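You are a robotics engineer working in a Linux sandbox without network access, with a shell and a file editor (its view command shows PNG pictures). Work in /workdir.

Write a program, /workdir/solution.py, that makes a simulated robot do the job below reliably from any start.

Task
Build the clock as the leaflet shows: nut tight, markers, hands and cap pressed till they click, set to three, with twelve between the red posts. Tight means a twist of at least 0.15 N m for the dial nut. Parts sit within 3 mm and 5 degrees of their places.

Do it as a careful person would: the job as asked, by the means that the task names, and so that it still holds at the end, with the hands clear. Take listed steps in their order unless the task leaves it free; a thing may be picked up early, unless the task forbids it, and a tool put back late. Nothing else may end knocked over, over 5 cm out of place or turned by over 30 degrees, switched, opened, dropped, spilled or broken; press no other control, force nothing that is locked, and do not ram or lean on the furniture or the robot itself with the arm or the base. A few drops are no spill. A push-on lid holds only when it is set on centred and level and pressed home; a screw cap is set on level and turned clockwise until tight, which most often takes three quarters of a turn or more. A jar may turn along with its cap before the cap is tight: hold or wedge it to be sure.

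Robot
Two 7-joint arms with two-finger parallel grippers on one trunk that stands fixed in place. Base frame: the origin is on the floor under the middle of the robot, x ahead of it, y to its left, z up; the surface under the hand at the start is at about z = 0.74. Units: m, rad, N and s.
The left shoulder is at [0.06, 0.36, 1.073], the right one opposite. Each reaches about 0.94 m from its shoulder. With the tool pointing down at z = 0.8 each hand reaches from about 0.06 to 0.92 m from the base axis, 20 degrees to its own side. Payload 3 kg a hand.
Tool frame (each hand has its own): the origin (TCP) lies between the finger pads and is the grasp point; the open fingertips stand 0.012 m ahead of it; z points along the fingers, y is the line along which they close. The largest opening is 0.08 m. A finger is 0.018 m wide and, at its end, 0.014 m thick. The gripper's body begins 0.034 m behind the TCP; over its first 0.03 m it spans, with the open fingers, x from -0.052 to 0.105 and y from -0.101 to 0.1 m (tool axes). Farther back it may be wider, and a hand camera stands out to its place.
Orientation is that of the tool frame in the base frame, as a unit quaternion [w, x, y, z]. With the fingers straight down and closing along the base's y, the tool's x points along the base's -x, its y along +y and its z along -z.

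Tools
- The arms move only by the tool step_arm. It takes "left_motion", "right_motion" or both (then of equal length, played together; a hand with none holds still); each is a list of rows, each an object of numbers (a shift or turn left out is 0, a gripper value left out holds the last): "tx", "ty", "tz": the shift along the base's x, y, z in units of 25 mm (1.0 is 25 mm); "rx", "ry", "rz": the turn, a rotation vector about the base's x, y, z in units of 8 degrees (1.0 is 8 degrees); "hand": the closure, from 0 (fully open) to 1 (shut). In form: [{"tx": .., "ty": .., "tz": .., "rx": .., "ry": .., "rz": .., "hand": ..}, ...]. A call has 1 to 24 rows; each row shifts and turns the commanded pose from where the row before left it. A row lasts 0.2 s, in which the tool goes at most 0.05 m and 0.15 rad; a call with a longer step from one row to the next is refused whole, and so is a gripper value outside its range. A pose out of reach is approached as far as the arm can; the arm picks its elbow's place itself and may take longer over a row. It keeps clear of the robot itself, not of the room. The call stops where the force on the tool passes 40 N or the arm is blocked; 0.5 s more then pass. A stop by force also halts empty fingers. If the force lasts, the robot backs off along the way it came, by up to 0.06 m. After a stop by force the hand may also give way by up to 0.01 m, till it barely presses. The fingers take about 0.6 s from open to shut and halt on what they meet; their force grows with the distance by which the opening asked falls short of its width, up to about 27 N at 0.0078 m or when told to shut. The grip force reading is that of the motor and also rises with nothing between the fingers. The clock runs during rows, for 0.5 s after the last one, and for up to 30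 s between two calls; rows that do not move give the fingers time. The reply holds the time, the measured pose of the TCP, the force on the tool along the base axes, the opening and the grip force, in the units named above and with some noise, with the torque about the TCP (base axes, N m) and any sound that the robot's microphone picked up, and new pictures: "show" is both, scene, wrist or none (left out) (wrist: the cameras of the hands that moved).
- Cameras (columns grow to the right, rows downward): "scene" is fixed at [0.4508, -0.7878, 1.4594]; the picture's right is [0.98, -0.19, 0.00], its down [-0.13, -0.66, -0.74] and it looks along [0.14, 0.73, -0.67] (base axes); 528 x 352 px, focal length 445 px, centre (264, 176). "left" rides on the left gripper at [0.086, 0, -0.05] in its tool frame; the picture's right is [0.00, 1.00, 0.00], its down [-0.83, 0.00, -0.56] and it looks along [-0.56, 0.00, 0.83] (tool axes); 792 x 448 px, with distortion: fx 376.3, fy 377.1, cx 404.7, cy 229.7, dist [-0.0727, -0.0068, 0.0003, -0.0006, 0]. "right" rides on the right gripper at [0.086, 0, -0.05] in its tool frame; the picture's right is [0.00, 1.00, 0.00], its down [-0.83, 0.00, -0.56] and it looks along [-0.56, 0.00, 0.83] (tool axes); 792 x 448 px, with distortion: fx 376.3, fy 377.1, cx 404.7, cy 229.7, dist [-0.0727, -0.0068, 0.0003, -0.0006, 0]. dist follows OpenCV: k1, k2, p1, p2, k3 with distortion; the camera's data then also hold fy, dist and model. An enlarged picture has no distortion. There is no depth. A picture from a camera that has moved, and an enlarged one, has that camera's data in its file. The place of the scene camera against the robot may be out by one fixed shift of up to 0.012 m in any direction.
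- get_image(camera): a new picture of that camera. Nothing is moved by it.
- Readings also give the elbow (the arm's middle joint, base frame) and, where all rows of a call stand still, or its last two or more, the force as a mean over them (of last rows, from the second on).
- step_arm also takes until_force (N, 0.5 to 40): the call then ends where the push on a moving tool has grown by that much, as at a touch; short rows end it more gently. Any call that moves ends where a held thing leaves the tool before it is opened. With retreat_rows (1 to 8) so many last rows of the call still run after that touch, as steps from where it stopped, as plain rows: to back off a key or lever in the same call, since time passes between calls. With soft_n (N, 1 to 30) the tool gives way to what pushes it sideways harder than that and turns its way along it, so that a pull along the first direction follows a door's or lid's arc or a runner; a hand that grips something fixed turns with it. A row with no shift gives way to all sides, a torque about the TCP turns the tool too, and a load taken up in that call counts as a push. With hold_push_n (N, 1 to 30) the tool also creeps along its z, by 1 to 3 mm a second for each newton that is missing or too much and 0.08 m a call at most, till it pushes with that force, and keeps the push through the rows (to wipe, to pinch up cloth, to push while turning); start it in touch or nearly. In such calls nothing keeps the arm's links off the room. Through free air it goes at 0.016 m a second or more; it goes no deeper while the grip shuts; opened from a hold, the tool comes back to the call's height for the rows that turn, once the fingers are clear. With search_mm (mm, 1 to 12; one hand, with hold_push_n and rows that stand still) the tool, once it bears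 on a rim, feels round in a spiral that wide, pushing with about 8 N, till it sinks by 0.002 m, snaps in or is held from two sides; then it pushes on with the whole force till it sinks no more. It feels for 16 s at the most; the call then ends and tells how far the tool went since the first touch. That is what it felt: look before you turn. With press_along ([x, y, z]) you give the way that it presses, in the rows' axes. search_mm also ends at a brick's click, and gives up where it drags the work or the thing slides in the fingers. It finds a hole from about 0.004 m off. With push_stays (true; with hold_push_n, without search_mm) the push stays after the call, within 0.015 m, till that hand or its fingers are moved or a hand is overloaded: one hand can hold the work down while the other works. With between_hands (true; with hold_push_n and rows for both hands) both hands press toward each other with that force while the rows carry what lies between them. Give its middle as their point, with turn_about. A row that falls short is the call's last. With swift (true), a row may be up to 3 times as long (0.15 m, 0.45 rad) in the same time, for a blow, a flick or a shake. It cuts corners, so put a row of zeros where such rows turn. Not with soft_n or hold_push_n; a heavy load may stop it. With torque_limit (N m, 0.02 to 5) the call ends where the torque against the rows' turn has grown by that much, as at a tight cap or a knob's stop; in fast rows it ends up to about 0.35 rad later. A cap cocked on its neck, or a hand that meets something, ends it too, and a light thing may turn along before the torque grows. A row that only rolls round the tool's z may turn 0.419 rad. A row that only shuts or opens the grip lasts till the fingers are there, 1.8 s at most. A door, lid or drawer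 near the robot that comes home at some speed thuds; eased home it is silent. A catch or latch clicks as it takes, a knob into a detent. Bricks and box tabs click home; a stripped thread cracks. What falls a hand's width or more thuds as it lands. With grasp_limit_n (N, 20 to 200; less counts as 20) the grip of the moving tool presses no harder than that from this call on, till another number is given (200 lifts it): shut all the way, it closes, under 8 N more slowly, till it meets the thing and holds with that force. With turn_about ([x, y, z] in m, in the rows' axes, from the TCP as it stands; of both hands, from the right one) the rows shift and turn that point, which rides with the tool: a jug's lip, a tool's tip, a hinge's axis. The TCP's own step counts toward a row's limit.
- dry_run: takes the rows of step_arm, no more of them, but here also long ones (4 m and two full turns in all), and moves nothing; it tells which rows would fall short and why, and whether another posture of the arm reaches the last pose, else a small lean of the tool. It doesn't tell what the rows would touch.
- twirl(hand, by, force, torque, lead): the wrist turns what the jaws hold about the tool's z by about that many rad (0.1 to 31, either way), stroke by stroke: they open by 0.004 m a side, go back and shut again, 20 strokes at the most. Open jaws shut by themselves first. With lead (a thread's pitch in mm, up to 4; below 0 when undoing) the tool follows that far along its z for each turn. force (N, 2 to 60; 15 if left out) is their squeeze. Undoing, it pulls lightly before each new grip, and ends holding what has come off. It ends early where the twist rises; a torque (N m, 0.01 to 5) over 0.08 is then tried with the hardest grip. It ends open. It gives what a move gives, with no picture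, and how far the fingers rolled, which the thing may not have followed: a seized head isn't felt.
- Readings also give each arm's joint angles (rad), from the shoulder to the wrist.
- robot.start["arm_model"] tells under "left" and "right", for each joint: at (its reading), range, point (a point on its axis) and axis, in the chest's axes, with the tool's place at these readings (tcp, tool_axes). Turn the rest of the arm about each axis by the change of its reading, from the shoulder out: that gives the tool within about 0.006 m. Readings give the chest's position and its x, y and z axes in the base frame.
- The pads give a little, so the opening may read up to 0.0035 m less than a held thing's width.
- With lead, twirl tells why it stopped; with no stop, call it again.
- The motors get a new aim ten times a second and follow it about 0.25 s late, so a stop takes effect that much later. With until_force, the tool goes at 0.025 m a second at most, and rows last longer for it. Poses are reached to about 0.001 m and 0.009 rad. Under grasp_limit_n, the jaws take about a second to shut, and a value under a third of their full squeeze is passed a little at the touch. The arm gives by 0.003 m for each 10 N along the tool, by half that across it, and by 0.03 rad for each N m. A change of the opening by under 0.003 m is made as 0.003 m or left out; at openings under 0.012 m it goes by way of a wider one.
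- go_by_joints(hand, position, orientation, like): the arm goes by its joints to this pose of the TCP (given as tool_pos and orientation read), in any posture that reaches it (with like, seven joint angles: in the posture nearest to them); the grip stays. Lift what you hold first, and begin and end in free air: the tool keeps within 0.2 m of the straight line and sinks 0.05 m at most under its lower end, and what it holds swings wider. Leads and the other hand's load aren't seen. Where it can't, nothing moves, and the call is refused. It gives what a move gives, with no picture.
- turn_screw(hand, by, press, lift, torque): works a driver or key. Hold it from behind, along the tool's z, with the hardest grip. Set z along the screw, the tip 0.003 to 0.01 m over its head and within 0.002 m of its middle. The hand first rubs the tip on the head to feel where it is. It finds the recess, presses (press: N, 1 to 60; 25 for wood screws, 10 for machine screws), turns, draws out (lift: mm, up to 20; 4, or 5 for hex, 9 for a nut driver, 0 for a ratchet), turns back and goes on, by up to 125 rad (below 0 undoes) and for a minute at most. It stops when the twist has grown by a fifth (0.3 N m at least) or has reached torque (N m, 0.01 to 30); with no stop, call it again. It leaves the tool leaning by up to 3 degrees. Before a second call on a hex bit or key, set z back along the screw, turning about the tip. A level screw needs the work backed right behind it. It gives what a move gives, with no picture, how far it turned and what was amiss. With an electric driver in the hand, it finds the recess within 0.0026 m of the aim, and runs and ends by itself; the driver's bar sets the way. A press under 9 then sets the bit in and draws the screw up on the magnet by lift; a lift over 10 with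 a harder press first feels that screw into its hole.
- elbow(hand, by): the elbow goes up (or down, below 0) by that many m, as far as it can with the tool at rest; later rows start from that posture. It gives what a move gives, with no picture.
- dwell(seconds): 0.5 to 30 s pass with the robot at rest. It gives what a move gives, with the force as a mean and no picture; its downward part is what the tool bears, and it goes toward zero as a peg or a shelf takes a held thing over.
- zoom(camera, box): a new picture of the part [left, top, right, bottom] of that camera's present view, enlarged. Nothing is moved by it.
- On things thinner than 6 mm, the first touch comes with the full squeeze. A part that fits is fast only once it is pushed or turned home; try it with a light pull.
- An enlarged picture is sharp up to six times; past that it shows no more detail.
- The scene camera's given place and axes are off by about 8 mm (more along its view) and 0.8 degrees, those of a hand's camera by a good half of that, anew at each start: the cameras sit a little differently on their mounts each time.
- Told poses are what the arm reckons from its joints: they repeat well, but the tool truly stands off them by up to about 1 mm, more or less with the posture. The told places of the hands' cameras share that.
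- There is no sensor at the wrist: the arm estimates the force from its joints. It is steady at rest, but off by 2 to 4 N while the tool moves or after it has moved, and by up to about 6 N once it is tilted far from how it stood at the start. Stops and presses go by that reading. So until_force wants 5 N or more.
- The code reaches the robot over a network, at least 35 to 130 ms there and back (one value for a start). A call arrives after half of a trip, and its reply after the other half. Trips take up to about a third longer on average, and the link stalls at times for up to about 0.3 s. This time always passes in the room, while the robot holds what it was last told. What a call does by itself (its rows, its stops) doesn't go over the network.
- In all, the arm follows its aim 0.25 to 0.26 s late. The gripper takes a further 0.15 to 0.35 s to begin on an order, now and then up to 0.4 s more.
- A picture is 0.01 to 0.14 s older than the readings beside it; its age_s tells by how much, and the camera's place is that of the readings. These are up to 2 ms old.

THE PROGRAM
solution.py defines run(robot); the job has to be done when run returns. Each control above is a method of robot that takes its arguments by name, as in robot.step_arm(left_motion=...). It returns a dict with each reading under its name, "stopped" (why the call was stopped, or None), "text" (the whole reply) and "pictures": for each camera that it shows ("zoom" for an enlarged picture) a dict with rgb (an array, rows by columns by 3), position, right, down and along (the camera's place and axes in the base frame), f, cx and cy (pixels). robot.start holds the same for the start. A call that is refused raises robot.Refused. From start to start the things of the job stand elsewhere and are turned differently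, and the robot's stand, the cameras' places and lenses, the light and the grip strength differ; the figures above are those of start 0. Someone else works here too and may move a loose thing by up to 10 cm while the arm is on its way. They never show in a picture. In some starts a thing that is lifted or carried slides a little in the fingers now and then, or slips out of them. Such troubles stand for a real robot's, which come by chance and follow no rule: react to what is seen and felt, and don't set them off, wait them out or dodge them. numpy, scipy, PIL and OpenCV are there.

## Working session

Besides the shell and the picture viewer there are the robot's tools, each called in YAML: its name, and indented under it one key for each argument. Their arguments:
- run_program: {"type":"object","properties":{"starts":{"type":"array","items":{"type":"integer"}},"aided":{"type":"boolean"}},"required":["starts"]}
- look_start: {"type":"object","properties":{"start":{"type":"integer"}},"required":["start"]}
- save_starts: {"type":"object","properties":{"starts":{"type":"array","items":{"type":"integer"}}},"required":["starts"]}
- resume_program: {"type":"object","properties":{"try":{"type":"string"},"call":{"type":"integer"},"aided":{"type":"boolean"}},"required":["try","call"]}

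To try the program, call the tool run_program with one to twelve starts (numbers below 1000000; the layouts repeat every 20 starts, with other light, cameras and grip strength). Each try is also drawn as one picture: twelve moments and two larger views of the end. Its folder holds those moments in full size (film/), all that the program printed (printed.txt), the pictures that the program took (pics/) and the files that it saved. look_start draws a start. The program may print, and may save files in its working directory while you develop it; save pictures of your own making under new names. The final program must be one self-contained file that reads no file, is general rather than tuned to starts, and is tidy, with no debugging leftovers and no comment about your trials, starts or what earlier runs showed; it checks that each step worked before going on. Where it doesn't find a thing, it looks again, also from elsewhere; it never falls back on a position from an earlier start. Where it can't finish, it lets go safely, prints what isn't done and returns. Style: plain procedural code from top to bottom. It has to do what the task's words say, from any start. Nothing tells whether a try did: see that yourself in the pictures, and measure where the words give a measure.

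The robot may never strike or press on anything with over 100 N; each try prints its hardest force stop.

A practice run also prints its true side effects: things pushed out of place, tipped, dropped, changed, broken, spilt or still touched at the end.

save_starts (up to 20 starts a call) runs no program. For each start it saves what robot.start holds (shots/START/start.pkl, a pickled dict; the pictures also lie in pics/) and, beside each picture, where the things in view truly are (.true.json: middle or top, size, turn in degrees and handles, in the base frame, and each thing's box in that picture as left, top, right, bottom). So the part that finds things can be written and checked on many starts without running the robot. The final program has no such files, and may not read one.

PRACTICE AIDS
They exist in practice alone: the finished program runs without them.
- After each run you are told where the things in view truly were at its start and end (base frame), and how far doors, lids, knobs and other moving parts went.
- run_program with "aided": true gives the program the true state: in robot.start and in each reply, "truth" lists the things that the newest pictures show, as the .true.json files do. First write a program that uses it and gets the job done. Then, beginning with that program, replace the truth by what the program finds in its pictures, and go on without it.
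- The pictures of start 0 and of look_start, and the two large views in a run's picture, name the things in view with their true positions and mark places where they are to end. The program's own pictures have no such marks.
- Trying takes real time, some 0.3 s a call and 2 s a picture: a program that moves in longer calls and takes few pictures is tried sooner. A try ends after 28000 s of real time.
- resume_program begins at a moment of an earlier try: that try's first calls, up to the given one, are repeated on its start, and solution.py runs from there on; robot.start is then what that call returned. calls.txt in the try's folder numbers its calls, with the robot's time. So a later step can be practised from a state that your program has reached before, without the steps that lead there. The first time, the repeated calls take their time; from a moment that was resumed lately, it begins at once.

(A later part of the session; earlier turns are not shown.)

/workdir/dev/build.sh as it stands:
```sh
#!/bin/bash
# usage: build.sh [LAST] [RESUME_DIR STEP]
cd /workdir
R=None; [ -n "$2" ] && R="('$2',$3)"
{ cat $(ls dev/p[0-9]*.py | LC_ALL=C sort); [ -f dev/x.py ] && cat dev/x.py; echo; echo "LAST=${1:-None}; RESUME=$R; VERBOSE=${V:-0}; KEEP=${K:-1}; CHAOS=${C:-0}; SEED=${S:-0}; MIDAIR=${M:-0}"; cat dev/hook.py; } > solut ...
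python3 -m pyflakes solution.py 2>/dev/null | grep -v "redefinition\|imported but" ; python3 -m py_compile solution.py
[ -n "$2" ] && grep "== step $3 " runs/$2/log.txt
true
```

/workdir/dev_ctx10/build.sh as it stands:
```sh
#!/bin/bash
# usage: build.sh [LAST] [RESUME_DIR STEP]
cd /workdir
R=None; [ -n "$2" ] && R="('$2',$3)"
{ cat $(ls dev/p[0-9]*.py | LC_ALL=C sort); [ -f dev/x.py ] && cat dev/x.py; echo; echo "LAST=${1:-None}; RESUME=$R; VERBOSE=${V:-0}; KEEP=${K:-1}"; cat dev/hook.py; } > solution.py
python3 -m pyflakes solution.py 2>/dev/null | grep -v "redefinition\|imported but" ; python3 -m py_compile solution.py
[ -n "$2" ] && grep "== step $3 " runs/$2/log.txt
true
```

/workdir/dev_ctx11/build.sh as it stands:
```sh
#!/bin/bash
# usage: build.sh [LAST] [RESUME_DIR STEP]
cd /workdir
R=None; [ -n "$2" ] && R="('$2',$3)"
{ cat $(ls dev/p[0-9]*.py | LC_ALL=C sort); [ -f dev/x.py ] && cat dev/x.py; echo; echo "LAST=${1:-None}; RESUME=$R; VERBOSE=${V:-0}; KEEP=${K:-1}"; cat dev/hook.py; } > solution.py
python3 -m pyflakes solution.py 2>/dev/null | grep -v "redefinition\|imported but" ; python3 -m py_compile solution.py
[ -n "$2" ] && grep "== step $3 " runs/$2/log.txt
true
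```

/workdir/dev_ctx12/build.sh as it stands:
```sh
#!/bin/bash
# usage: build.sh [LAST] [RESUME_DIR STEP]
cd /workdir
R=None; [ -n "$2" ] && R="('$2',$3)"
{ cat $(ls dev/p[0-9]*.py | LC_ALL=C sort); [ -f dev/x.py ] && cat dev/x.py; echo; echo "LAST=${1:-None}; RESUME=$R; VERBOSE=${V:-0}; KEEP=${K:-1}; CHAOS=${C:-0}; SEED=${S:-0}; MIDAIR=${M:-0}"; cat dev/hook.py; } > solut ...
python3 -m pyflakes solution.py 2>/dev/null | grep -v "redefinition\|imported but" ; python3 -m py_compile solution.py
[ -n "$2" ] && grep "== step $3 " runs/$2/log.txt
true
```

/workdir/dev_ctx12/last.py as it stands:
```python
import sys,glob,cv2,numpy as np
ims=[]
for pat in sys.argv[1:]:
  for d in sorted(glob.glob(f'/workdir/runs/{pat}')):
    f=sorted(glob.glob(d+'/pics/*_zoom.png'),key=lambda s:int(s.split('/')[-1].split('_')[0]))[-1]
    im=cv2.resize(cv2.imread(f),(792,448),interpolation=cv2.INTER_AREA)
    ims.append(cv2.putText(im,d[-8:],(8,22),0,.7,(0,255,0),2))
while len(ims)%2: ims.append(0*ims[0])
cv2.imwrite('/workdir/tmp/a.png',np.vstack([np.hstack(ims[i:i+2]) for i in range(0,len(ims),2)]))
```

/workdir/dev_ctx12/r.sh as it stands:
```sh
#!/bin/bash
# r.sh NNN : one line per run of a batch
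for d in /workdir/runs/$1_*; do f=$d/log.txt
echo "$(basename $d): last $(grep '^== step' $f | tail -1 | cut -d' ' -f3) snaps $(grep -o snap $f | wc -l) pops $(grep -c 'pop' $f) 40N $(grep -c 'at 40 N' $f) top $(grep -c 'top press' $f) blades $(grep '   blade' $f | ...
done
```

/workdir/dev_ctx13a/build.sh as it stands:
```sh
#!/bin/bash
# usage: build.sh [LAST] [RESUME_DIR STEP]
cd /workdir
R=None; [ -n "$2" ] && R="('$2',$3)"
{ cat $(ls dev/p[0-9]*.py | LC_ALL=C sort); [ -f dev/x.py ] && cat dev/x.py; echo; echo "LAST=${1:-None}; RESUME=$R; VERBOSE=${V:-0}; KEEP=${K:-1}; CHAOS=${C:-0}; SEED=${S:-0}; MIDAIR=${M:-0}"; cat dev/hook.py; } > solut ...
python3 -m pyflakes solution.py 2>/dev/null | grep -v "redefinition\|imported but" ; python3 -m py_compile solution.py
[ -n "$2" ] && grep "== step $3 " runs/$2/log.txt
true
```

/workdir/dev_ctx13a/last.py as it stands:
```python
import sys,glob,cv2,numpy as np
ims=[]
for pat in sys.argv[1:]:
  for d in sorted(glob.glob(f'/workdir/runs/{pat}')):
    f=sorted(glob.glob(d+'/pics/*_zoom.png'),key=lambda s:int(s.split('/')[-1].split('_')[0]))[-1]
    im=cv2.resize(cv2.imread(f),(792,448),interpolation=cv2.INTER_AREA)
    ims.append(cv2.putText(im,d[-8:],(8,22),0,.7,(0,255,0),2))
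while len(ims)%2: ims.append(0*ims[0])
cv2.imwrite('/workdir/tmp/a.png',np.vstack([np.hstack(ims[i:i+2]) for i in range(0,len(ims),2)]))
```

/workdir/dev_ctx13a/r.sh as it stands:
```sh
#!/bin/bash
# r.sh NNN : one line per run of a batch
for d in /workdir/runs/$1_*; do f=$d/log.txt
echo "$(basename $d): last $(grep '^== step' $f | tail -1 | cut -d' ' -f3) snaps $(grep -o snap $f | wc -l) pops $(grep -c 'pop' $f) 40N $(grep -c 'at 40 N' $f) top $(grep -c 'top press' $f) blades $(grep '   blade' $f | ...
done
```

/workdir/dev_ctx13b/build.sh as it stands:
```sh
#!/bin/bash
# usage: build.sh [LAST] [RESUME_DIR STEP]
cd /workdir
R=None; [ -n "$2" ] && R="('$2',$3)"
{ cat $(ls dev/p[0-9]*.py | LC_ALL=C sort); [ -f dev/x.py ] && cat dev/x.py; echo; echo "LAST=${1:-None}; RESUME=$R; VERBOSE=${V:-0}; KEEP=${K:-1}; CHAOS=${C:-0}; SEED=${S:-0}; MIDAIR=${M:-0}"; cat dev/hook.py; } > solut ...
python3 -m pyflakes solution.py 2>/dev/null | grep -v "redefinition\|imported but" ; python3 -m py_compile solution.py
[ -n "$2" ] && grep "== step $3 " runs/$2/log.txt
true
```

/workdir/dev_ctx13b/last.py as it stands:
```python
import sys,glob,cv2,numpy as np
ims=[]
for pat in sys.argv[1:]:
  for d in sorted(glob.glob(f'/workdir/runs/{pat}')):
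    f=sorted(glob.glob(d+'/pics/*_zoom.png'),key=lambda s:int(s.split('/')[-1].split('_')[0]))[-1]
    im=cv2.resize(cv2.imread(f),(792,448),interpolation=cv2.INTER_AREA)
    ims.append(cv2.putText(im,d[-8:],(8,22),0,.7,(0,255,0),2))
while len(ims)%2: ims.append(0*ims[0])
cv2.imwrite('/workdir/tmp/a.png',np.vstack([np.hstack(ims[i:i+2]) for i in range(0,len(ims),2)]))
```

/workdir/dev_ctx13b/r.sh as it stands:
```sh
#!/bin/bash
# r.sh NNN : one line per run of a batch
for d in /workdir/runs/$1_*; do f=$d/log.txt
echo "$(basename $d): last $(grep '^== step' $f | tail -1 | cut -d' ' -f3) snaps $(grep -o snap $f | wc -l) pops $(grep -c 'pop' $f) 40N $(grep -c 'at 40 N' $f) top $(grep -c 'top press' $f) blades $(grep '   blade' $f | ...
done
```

View /workdir/runs/048_start80/leaf0.png

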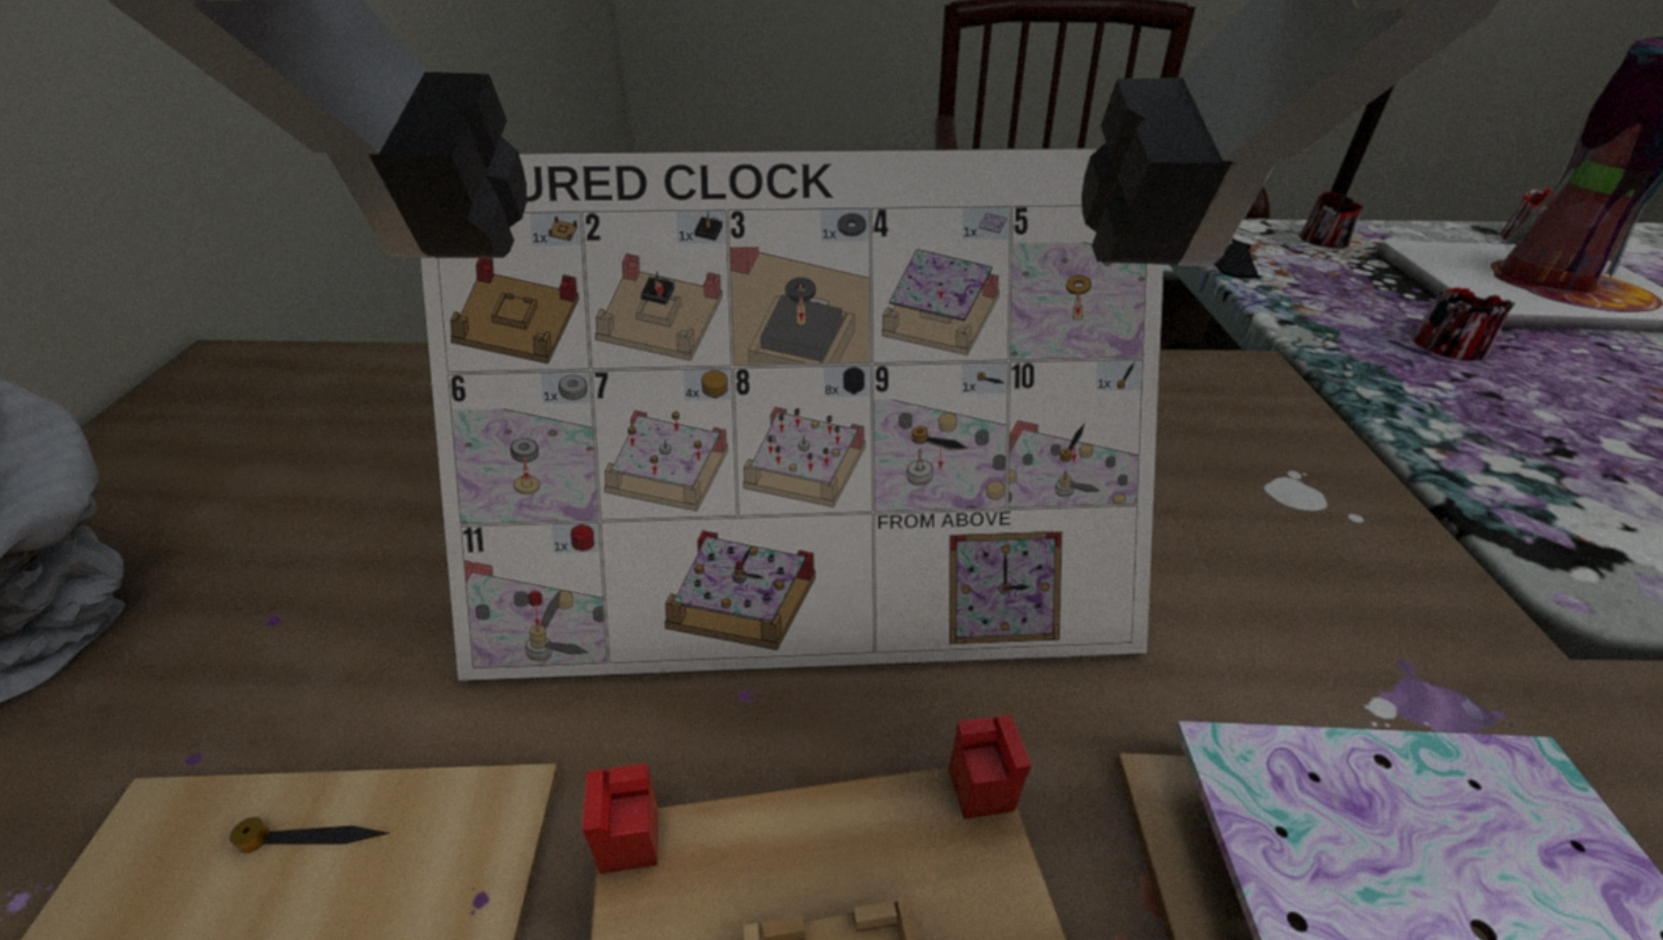

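View /workdir/runs/048_start80/leaf1.png

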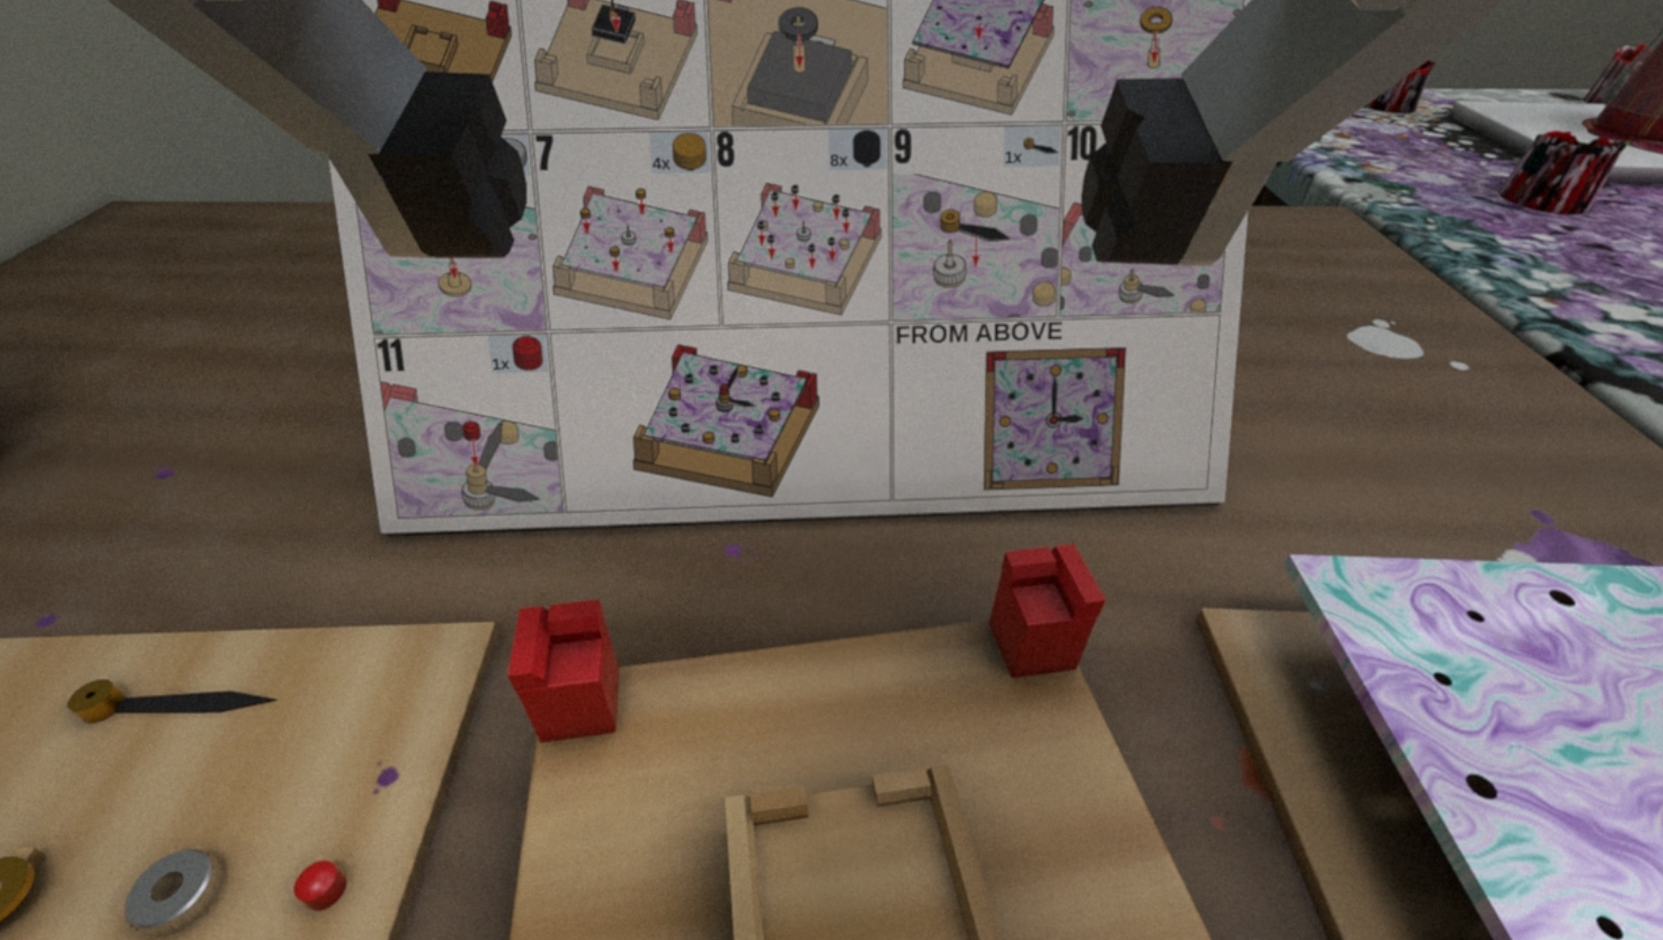

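```bash
cd /workdir; rm -rf runs/02[4-9]_* runs/03[0-9]_*; K=0 dev/build.sh; df -h /workdir | tail -1
```

```text
/dev/vda        252G   51G   31G  63% /
```

run_program:
  starts: [248,254,265,267,275,276,280,281]

```text
start 248: the program ran to its end; ended at 1159 s after 767 calls; force stops 0; side effects: none; picture: runs/082_start248/film.png
truly, at the start (base frame, m): clock cradle middle [0.593, -0.129, 0.772], turned -72.0 degrees; clock movement middle [0.516, -0.388, 0.779], turned 1.0 degrees; rubber washer middle [0.66, 0.214, 0.758], turned -90.0 degrees; poured panel middle [0.695, -0.4, 0.792], turned -83.0 degrees; brass washer middle [0.66, 0.16, 0.757], turned -90.0 degrees; dial nut middle [0.648, 0.094, 0.753], turned 12.0 degrees; large marker middle [0.505, 0.214, 0.761], turned -90.0 degrees; small marker middle [0.549, 0.214, 0.761], turned -90.0 degrees; small marker middle [0.549, 0.168, 0.761], turned -90.0 degrees; large marker middle [0.505, 0.168, 0.761], turned -90.0 degrees; small marker middle [0.549, 0.122, 0.761], turned -90.0 degrees; small marker middle [0.549, 0.076, 0.761], turned -90.0 degrees; large marker middle [0.505, 0.122, 0.761], turned -90.0 degrees; small marker middle [0.593, 0.214, 0.761], turned -90.0 degrees; small marker middle [0.593, 0.168, 0.761], turned -90.0 degrees; large marker middle [0.505, 0.076, 0.761], turned -90.0 degrees
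truly, at the end (base frame, m): clock cradle middle [0.593, -0.129, 0.772], turned -72.0 degrees; rubber washer middle [0.594, -0.128, 0.792], turned -75.0 degrees; poured panel middle [0.593, -0.128, 0.797], turned -72.0 degrees; brass washer middle [0.593, -0.128, 0.801], turned -90.0 degrees; dial nut middle [0.594, -0.128, 0.807], turned 15.0 degrees; large marker middle [0.663, -0.106, 0.802], turned -91.0 degrees; small marker middle [0.609, -0.056, 0.802], turned -90.0 degrees; small marker middle [0.522, -0.112, 0.802], turned -90.0 degrees; large marker middle [0.524, -0.15, 0.802], turned -90.0 degrees; small marker middle [0.539, -0.079, 0.802], turned -90.0 degrees; small marker middle [0.578, -0.199, 0.802], turned -75.0 degrees; large marker middle [0.615, -0.197, 0.802], turned -90.0 degrees; small marker middle [0.642, -0.074, 0.802], turned -90.0 degrees; small marker middle [0.544, -0.182, 0.802], turned -89.0 degrees; large marker middle [0.571, -0.058, 0.802], turned -91.0 degrees; small marker middle [0.647, -0.177, 0.802], turned -90.0 degrees

start 254: the program ran to its end; ended at 1149 s after 781 calls; force stops 0; side effects: none; picture: runs/082_start254/film.png
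truly, at the start (base frame, m): clock cradle middle [0.593, -0.047, 0.772], turned -89.0 degrees; clock movement middle [0.373, -0.304, 0.78], turned -90.0 degrees; rubber washer middle [0.56, 0.264, 0.758], turned -90.0 degrees; poured panel middle [0.584, -0.327, 0.792], turned -89.0 degrees; brass washer middle [0.56, 0.21, 0.757], turned -90.0 degrees; dial nut middle [0.546, 0.164, 0.753], turned 83.0 degrees; large marker middle [0.405, 0.264, 0.761], turned -90.0 degrees; small marker middle [0.449, 0.264, 0.761], turned -90.0 degrees; small marker middle [0.449, 0.218, 0.761], turned -90.0 degrees; large marker middle [0.405, 0.218, 0.761], turned -90.0 degrees; small marker middle [0.449, 0.172, 0.761], turned -90.0 degrees; small marker middle [0.449, 0.126, 0.761], turned -90.0 degrees; large marker middle [0.405, 0.172, 0.761], turned -90.0 degrees; small marker middle [0.493, 0.264, 0.761], turned -90.0 degrees; small marker middle [0.493, 0.218, 0.761], turned -90.0 degrees; large marker middle [0.405, 0.126, 0.761], turned -90.0 degrees
truly, at the end (base frame, m): clock cradle middle [0.591, -0.048, 0.772], turned -90.0 degrees; rubber washer middle [0.592, -0.048, 0.792], turned -95.0 degrees; poured panel middle [0.591, -0.047, 0.797], turned -90.0 degrees; brass washer middle [0.591, -0.047, 0.801], turned -90.0 degrees; dial nut middle [0.591, -0.048, 0.807], turned 60.0 degrees; large marker middle [0.664, -0.047, 0.802], turned -91.0 degrees; small marker middle [0.555, -0.111, 0.802], turned -90.0 degrees; small marker middle [0.555, 0.016, 0.802], turned -90.0 degrees; large marker middle [0.591, -0.12, 0.802], turned -91.0 degrees; small marker middle [0.528, -0.011, 0.802], turned -90.0 degrees; small marker middle [0.528, -0.084, 0.802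], turned -90.0 degrees; large marker middle [0.591, 0.026, 0.802], turned -91.0 degrees; small marker middle [0.654, -0.011, 0.802], turned -91.0 degrees; small marker middle [0.628, -0.111, 0.802], turned -90.0 degrees; large marker middle [0.518, -0.047, 0.802], turned -91.0 degrees; small marker middle [0.654, -0.084, 0.802], turned -91.0 degrees

start 265: the program ran to its end; ended at 1236 s after 776 calls; force stops 0; side effects: none; picture: runs/082_start265/film.png
truly, at the start (base frame, m): clock cradle middle [0.682, -0.064, 0.772], turned 100.0 degrees; clock movement middle [0.457, -0.304, 0.777], turned 18.0 degrees; rubber washer middle [0.651, 0.261, 0.758], turned -89.0 degrees; poured panel middle [0.682, -0.353, 0.792], turned -87.0 degrees; brass washer middle [0.652, 0.207, 0.757], turned -89.0 degrees; dial nut middle [0.654, 0.152, 0.753], turned -89.0 degrees; large marker middle [0.496, 0.257, 0.761], turned -89.0 degrees; small marker middle [0.54, 0.258, 0.761], turned -89.0 degrees; small marker middle [0.541, 0.212, 0.761], turned -89.0 degrees; large marker middle [0.497, 0.211, 0.761], turned -89.0 degrees; small marker middle [0.542, 0.166, 0.761], turned -89.0 degrees; small marker middle [0.543, 0.12, 0.761], turned -89.0 degrees; large marker middle [0.498, 0.165, 0.761], turned -89.0 degrees; small marker middle [0.584, 0.259, 0.761], turned -89.0 degrees; small marker middle [0.585, 0.213, 0.761], turned -89.0 degrees; large marker middle [0.499, 0.119, 0.761], turned -89.0 degrees
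truly, at the end (base frame, m): clock cradle middle [0.682, -0.065, 0.772], turned 100.0 degrees; clock movement middle [0.672, -0.067, 0.804], turned 100.0 degrees; rubber washer middle [0.683, -0.065, 0.792], turned -84.0 degrees; poured panel middle [0.682, -0.065, 0.797], turned -80.0 degrees; brass washer middle [0.683, -0.065, 0.801], turned -89.0 degrees; dial nut middle [0.682, -0.065, 0.807], turned -111.0 degrees; large marker middle [0.67, 0.007, 0.802], turned -89.0 degrees; small marker middle [0.657, -0.134, 0.802], turned -89.0 degrees; small marker middle [0.635, -0.009, 0.802], turned -88.0 degrees; large marker middle [0.754, -0.053, 0.802], turned -89.0 degrees; small marker middle [0.729, -0.121, 0.802], turned -89.0 degrees; small marker middle [0.751, -0.09, 0.802], turned -74.0 degrees; large marker middle [0.695, -0.137, 0.802], turned -89.0 degrees; small marker middle [0.738, -0.018, 0.802], turned -89.0 degrees; small marker middle [0.626, -0.112, 0.802], turned -88.0 degrees; large marker middle [0.61, -0.078, 0.802], turned -89.0 degrees

start 267: the program ran to its end; ended at 1206 s after 796 calls; force stops 1, the hardest at 40 N; side effects: none; picture: runs/082_start267/film.png
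truly, at the start (base frame, m): clock cradle middle [0.57, -0.125, 0.772], turned -85.0 degrees; clock movement middle [0.432, -0.5, 0.77], turned -105.0 degrees; rubber washer middle [0.608, 0.214, 0.758], turned -90.0 degrees; poured panel middle [0.632, -0.362, 0.792], turned -91.0 degrees; brass washer middle [0.608, 0.16, 0.757], turned -90.0 degrees; dial nut middle [0.616, 0.118, 0.753], turned 17.0 degrees; large marker middle [0.453, 0.213, 0.761], turned -90.0 degrees; small marker middle [0.497, 0.213, 0.761], turned -90.0 degrees; small marker middle [0.497, 0.167, 0.761], turned -90.0 degrees; large marker middle [0.453, 0.167, 0.761], turned -90.0 degrees; small marker middle [0.497, 0.121, 0.761], turned -90.0 degrees; small marker middle [0.497, 0.075, 0.761], turned -90.0 degrees; large marker middle [0.453, 0.121, 0.761], turned -90.0 degrees; small marker middle [0.541, 0.213, 0.761], turned -90.0 degrees; small marker middle [0.541, 0.167, 0.761], turned -90.0 degrees; large marker middle [0.453, 0.075, 0.761], turned -90.0 degrees
truly, at the end (base frame, m): clock cradle middle [0.567, -0.126, 0.772], turned -86.0 degrees; rubber washer middle [0.567, -0.126, 0.792], turned -94.0 degrees; poured panel middle [0.566, -0.125, 0.797], turned -86.0 degrees; brass washer middle [0.567, -0.126, 0.801], turned -93.0 degrees; dial nut middle [0.567, -0.126, 0.807], turned -9.0 degrees; large marker middle [0.639, -0.12, 0.802], turned -90.0 degrees; small marker middle [0.501, -0.093, 0.802], turned -89.0 degrees; small marker middle [0.506, -0.166, 0.802], turned -89.0 degrees; large marker middle [0.562, -0.052, 0.802], turned -90.0 degrees; small marker middle [0.526, -0.065, 0.802], turned -90.0 degrees; small marker middle [0.534, -0.191, 0.802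], turned -59.0 degrees; large marker middle [0.494, -0.13, 0.802], turned -91.0 degrees; small marker middle [0.627, -0.085, 0.802], turned -89.0 degrees; small marker middle [0.632, -0.157, 0.802], turned -89.0 degrees; large marker middle [0.571, -0.198, 0.802], turned -90.0 degrees; small marker middle [0.599, -0.06, 0.802], turned -90.0 degrees

start 275: the program ran to its end; ended at 1149 s after 779 calls; force stops 1, the hardest at 40 N; side effects: none; picture: runs/082_start275/film.png
truly, at the start (base frame, m): clock cradle middle [0.603, -0.171, 0.772], turned 88.0 degrees; clock movement middle [0.477, -0.346, 0.779], turned -90.0 degrees; rubber washer middle [0.622, 0.212, 0.758], turned -86.0 degrees; poured panel middle [0.638, -0.405, 0.792], turned -90.0 degrees; brass washer middle [0.626, 0.158, 0.757], turned -86.0 degrees; dial nut middle [0.63, 0.103, 0.753], turned -86.0 degrees; large marker middle [0.468, 0.201, 0.761], turned -86.0 degrees; small marker middle [0.512, 0.204, 0.761], turned -86.0 degrees; small marker middle [0.515, 0.158, 0.761], turned -86.0 degrees; large marker middle [0.471, 0.155, 0.761], turned -86.0 degrees; small marker middle [0.518, 0.112, 0.761], turned -86.0 degrees; small marker middle [0.521, 0.066, 0.761], turned -86.0 degrees; large marker middle [0.474, 0.109, 0.761], turned -86.0 degrees; small marker middle [0.555, 0.207, 0.761], turned -86.0 degrees; small marker middle [0.559, 0.161, 0.761], turned -86.0 degrees; large marker middle [0.477, 0.063, 0.761], turned -86.0 degrees
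truly, at the end (base frame, m): clock cradle middle [0.601, -0.171, 0.772], turned 88.0 degrees; clock movement middle [0.592, -0.171, 0.804], turned 87.0 degrees; rubber washer middle [0.602, -0.171, 0.792], turned -89.0 degrees; poured panel middle [0.602, -0.171, 0.797], turned -92.0 degrees; brass washer middle [0.601, -0.172, 0.801], turned 119.0 degrees; dial nut middle [0.602, -0.172, 0.807], turned -117.0 degrees; large marker middle [0.674, -0.174, 0.802], turned -85.0 degrees; small marker middle [0.538, -0.206, 0.802], turned -82.0 degrees; small marker middle [0.54, -0.133, 0.802], turned -85.0 degrees; large marker middle [0.599, -0.244, 0.802], turned -85.0 degrees; small marker middle [0.567, -0.107, 0.802], turned -85.0 degrees; small marker middle [0.666, -0.137, 0.802], turned -85.0 degrees; large marker middle [0.604, -0.098, 0.802], turned -85.0 degrees; small marker middle [0.64, -0.109, 0.802], turned -83.0 degrees; small marker middle [0.636, -0.236, 0.802], turned -85.0 degrees; large marker middle [0.529, -0.169, 0.802], turned -83.0 degrees

start 276: the program ran to its end; ended at 1280 s after 816 calls; force stops 0; side effects: none; picture: runs/082_start276/film.png
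truly, at the start (base frame, m): clock cradle middle [0.523, -0.06, 0.772], turned -171.0 degrees; clock movement middle [0.442, -0.298, 0.779], turned -100.0 degrees; rubber washer middle [0.56, 0.264, 0.758], turned -90.0 degrees; poured panel middle [0.59, -0.385, 0.792], turned -100.0 degrees; brass washer middle [0.56, 0.21, 0.757], turned -90.0 degrees; dial nut middle [0.56, 0.155, 0.753], turned -90.0 degrees; large marker middle [0.405, 0.264, 0.761], turned -90.0 degrees; small marker middle [0.449, 0.264, 0.761], turned -90.0 degrees; small marker middle [0.449, 0.218, 0.761], turned -90.0 degrees; large marker middle [0.405, 0.218, 0.761], turned -90.0 degrees; small marker middle [0.449, 0.172, 0.761], turned -90.0 degrees; small marker middle [0.449, 0.126, 0.761], turned -90.0 degrees; large marker middle [0.405, 0.172, 0.761], turned -90.0 degrees; small marker middle [0.493, 0.264, 0.761], turned -90.0 degrees; small marker middle [0.493, 0.218, 0.761], turned -90.0 degrees; large marker middle [0.405, 0.126, 0.761], turned -90.0 degrees
truly, at the end (base frame, m): clock cradle middle [0.522, -0.06, 0.772], turned -172.0 degrees; rubber washer middle [0.521, -0.059, 0.792], turned -90.0 degrees; poured panel middle [0.522, -0.059, 0.797], turned -82.0 degrees; brass washer middle [0.522, -0.06, 0.801], turned -91.0 degrees; dial nut middle [0.521, -0.06, 0.807], turned -97.0 degrees; large marker middle [0.594, -0.049, 0.802], turned -90.0 degrees; small marker middle [0.495, -0.127, 0.802], turned -90.0 degrees; small marker middle [0.465, -0.105, 0.802], turned -90.0 degrees; large marker middle [0.532, -0.132, 0.802], turned -90.0 degrees; small marker middle [0.477, -0.002, 0.802], turned -91.0 degrees; small marker middle [0.454, -0.033,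 0.802], turned -45.0 degrees; large marker middle [0.511, 0.013, 0.802], turned -99.0 degrees; small marker middle [0.579, -0.014, 0.802], turned -90.0 degrees; small marker middle [0.567, -0.117, 0.802], turned -90.0 degrees; large marker middle [0.45, -0.07, 0.802], turned -75.0 degrees; small marker middle [0.59, -0.086, 0.802], turned -90.0 degrees
hour hand: the hour hand slipped out of the fingers

start 280: the program ran to its end; ended at 1180 s after 772 calls; force stops 0; side effects: none; picture: runs/082_start280/film.png
truly, at the start (base frame, m): clock cradle middle [0.66, -0.115, 0.772], turned -81.0 degrees; clock movement middle [0.485, -0.291, 0.779], turned 26.0 degrees; rubber washer middle [0.664, 0.209, 0.758], turned -87.0 degrees; poured panel middle [0.685, -0.371, 0.792], turned -92.0 degrees; brass washer middle [0.667, 0.155, 0.757], turned -87.0 degrees; dial nut middle [0.67, 0.1, 0.753], turned -87.0 degrees; large marker middle [0.51, 0.201, 0.761], turned -87.0 degrees; small marker middle [0.554, 0.203, 0.761], turned -87.0 degrees; small marker middle [0.556, 0.157, 0.761], turned -87.0 degrees; large marker middle [0.512, 0.155, 0.761], turned -87.0 degrees; small marker middle [0.558, 0.111, 0.761], turned -87.0 degrees; small marker middle [0.561, 0.065, 0.761], turned -87.0 degrees; large marker middle [0.514, 0.109, 0.761], turned -87.0 degrees; small marker middle [0.597, 0.205, 0.761], turned -87.0 degrees; small marker middle [0.6, 0.159, 0.761], turned -87.0 degrees; large marker middle [0.517, 0.063, 0.761], turned -87.0 degrees
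truly, at the end (base frame, m): clock cradle middle [0.66, -0.116, 0.772], turned -81.0 degrees; clock movement middle [0.669, -0.114, 0.804], turned -81.0 degrees; rubber washer middle [0.66, -0.115, 0.792], turned -88.0 degrees; poured panel middle [0.66, -0.116, 0.797], turned -81.0 degrees; brass washer middle [0.66, -0.116, 0.801], turned -87.0 degrees; dial nut middle [0.66, -0.116, 0.807], turned -113.0 degrees; large marker middle [0.588, -0.127, 0.802], turned -88.0 degrees; small marker middle [0.686, -0.047, 0.802], turned -87.0 degrees; small marker middle [0.591, -0.089, 0.802], turned -87.0 degrees; large marker middle [0.648, -0.044, 0.802], turned -87.0 degrees; small marker middle [0.716, -0.07, 0.802], turned -87.0 degrees; small marker middle [0.728, -0.142, 0.802], turned -75.0 degrees; large marker middle [0.732, -0.104, 0.802], turned -87.0 degrees; small marker middle [0.603, -0.162, 0.802], turned -87.0 degrees; small marker middle [0.614, -0.059, 0.802], turned -87.0 degrees; large marker middle [0.671, -0.188, 0.802], turned -87.0 degrees

start 281: the program ran to its end; ended at 1491 s after 957 calls; force stops 1, the hardest at 45 N; side effects: none; picture: runs/082_start281/film.png
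truly, at the start (base frame, m): clock cradle middle [0.484, -0.016, 0.772], turned 10.0 degrees; clock movement middle [0.414, -0.238, 0.779], turned -87.0 degrees; rubber washer middle [0.548, 0.3, 0.758], turned -91.0 degrees; poured panel middle [0.586, -0.303, 0.792], turned -86.0 degrees; brass washer middle [0.547, 0.246, 0.757], turned -91.0 degrees; dial nut middle [0.547, 0.191, 0.753], turned -91.0 degrees; large marker middle [0.393, 0.303, 0.761], turned -91.0 degrees; small marker middle [0.437, 0.302, 0.761], turned -91.0 degrees; small marker middle [0.437, 0.256, 0.761], turned -91.0 degrees; large marker middle [0.393, 0.257, 0.761], turned -91.0 degrees; small marker middle [0.436, 0.21, 0.761], turned -91.0 degrees; small marker middle [0.435, 0.164, 0.761], turned -91.0 degrees; large marker middle [0.392, 0.211, 0.761], turned -91.0 degrees; small marker middle [0.481, 0.301, 0.761], turned -91.0 degrees; small marker middle [0.481, 0.255, 0.761], turned -91.0 degrees; large marker middle [0.391, 0.165, 0.761], turned -91.0 degrees
truly, at the end (base frame, m): clock cradle middle [0.476, -0.016, 0.772], turned 11.0 degrees; rubber washer middle [0.476, -0.015, 0.792], turned -92.0 degrees; poured panel middle [0.477, -0.015, 0.797], turned -79.0 degrees; brass washer middle [0.477, -0.015, 0.801], turned -89.0 degrees; dial nut middle [0.477, -0.015, 0.807], turned -131.0 degrees; large marker middle [0.405, -0.028, 0.802], turned -98.0 degrees; small marker middle [0.429, 0.041, 0.802], turned -91.0 degrees; small marker middle [0.452, -0.084, 0.802], turned -91.0 degrees; large marker middle [0.463, 0.057, 0.802], turned -91.0 degrees; small marker middle [0.421, -0.062, 0.802], turned -95.0 degrees; small marker middle [0.408, 0.009, 0.802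], turned -46.0 degrees; large marker middle [0.49, -0.087, 0.802], turned -91.0 degrees; small marker middle [0.545, -0.039, 0.802], turned -90.0 degrees; small marker middle [0.524, -0.07, 0.802], turned -90.0 degrees; large marker middle [0.548, -0.002, 0.802], turned 165.0 degrees; small marker middle [0.501, 0.054, 0.802], turned -90.0 degrees
movement: the movement slipped out of the fingers
large marker 1: the large marker slipped out of the fingers
```

```bash
cd /workdir; dev/r.sh 082; grep -E "leant|thud|passed its limit|EY0.4[4-9]" runs/082_*/log.txt | cut -c1-230; grep -n -E "Trouble" -B3 -A3 runs/082_start281/log.txt | cut -c1-230 | head -30; python3 dev/last.py '082_*'
```

```text
082_start248: last 23 snaps 15 pops 0 40N 0 top 3 blades -0.0 0.8 -0.6 0.9  minfinal 0.79 twist -2.6/True 
082_start254: last 23 snaps 15 pops 0 40N 0 top 3 blades 1.0 -3.6 2.4 1.4 -0.5 2.0  minfinal 0.8 twist -1.2/True 
082_start265: last 23 snaps 15 pops 0 40N 0 top 2 blades -24.4 -0.5 0.6 0.1 0.1  minfinal 0.82 twist -1.8/True 
082_start267: last 23 snaps 16 pops 1 40N 1 top 6 blades 0.4 -1.0 -1.1 -0.5  minfinal 0.8 twist -3.2/True 
082_start275: last 23 snaps 15 pops 0 40N 1 top 5 blades 0.2 0.1 -0.2 -1.1  minfinal 0.8 twist -2.3/True 
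082_start276: last 23 snaps 15 pops 0 40N 0 top 2 blades 0.3 -0.2 0.9 -1.3  minfinal 0.8 twist -0.7/True 
082_start280: last 23 snaps 15 pops 0 40N 0 top 2 blades 0.2 0.1 -0.0 0.1  minfinal 0.77 twist -5.6/True 
082_start281: last 23 snaps 16 pops 1 40N 0 top 5 blades -0.9 -0.1 -1.3 0.6  minfinal 0.81 twist -0.4/True 
runs/082_start267/log.txt:  #442 t747 step_arm 1{'hand': 1.0}  l [542.3 166.6 771.5] F[-1. -1. -0.] w10.2  stopped in row 1 (left hand): the force on the tool passed its limit at 40 N (the readings are from after the stop); the co
runs/082_start275/log.txt:  #556 t861 step_arm 1{'hand': 1.0}  l [556.3 207.3 772. ] F[-0. -2.  0.] w10.8  stopped in row 1 (left hand): the force on the tool passed its limit at 40 N (the readings are from after the stop); the co
runs/082_start276/log.txt:  #652 t1052 step_arm 18  r [ 471.2 -173.6  880.2] F[ 1. -2.  1.] w0.0 heard: thud stopped in row 12 (right hand): the held thing left the tool; the commanded pose is now the measured one
runs/082_start281/log.txt:  #362 t650 step_arm 12  l [456.1  96.4 880.1] F[-3.  1. -1.] w0.0 heard: thud stopped in row 5 (left hand): the held thing left the tool; the commanded pose is now the measured one
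runs/082_start281/log.txt:  #753 t1209 step_arm 1{'hand': 1.0}  l [435.5 211.  772.5] F[-0. -2.  2.] w14.4  stopped in row 1 (left hand): the force on the tool passed its limit at 45 N (the readings are from after the stop); the c
69-  #105 t150 step_arm 1{'hand': 1.0}  r [480.5 -20.4 813.8] F[ 1. -1.  2.] w6.7 
70-  #106 t152 step_arm 4  r [480.4 -20.6 843.4] F[ 0.  0. -2.] w6.7 
71-  #107 t153 step_arm 1  r [480.7 -20.6 879.9] F[ 0. -1. -0.] w0.0 stopped in row 1 (right hand): the held thing left the tool; the commanded pose is now the measured one
72:Trouble with the movement: the movement slipped out of the fingers
73-  #110 t158 step_arm 12  r [ 358.6 -439.7 1050.3] F[1. 1. 0.] w0.0 
74-  #111 t161 go_by_joints 0 [-0.25 -0.76 -0.01  2.8  -0.01  1.09 -0.26] r [ 360.1 -440.  1050.1] F[-2. -0.  2.] w0.0 
75-  #112 t164 step_arm 12  l [463.7 -14.9 950.1] F[-2. -0.  1.] w79.9 
--
283-  #360 t648 step_arm 3  l [390.4 164.6 781.8] F[ 0. -1. -1.] w14.6 
284-  #361 t649 step_arm 3  l [390.3 165.2 880.4] F[-1.  0. -2.] w14.6 
285-  #362 t650 step_arm 12  l [456.1  96.4 880.1] F[-3.  1. -1.] w0.0 heard: thud stopped in row 5 (left hand): the held thing left the tool; the commanded pose is now the measured one
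286:Trouble with the large marker 1: the large marker slipped out of the fingers
287-  #365 t655 step_arm 5  l [461.2 -14.  950.8] F[-4. -1. -0.] w0.0 
288-   cradle [481.6  -16.61 739.63] 98.9 0.88
289-  #368 t657 step_arm 3  l [553.9  -6.2 880.4] F[-0. -1. -1.] w0.0 
```

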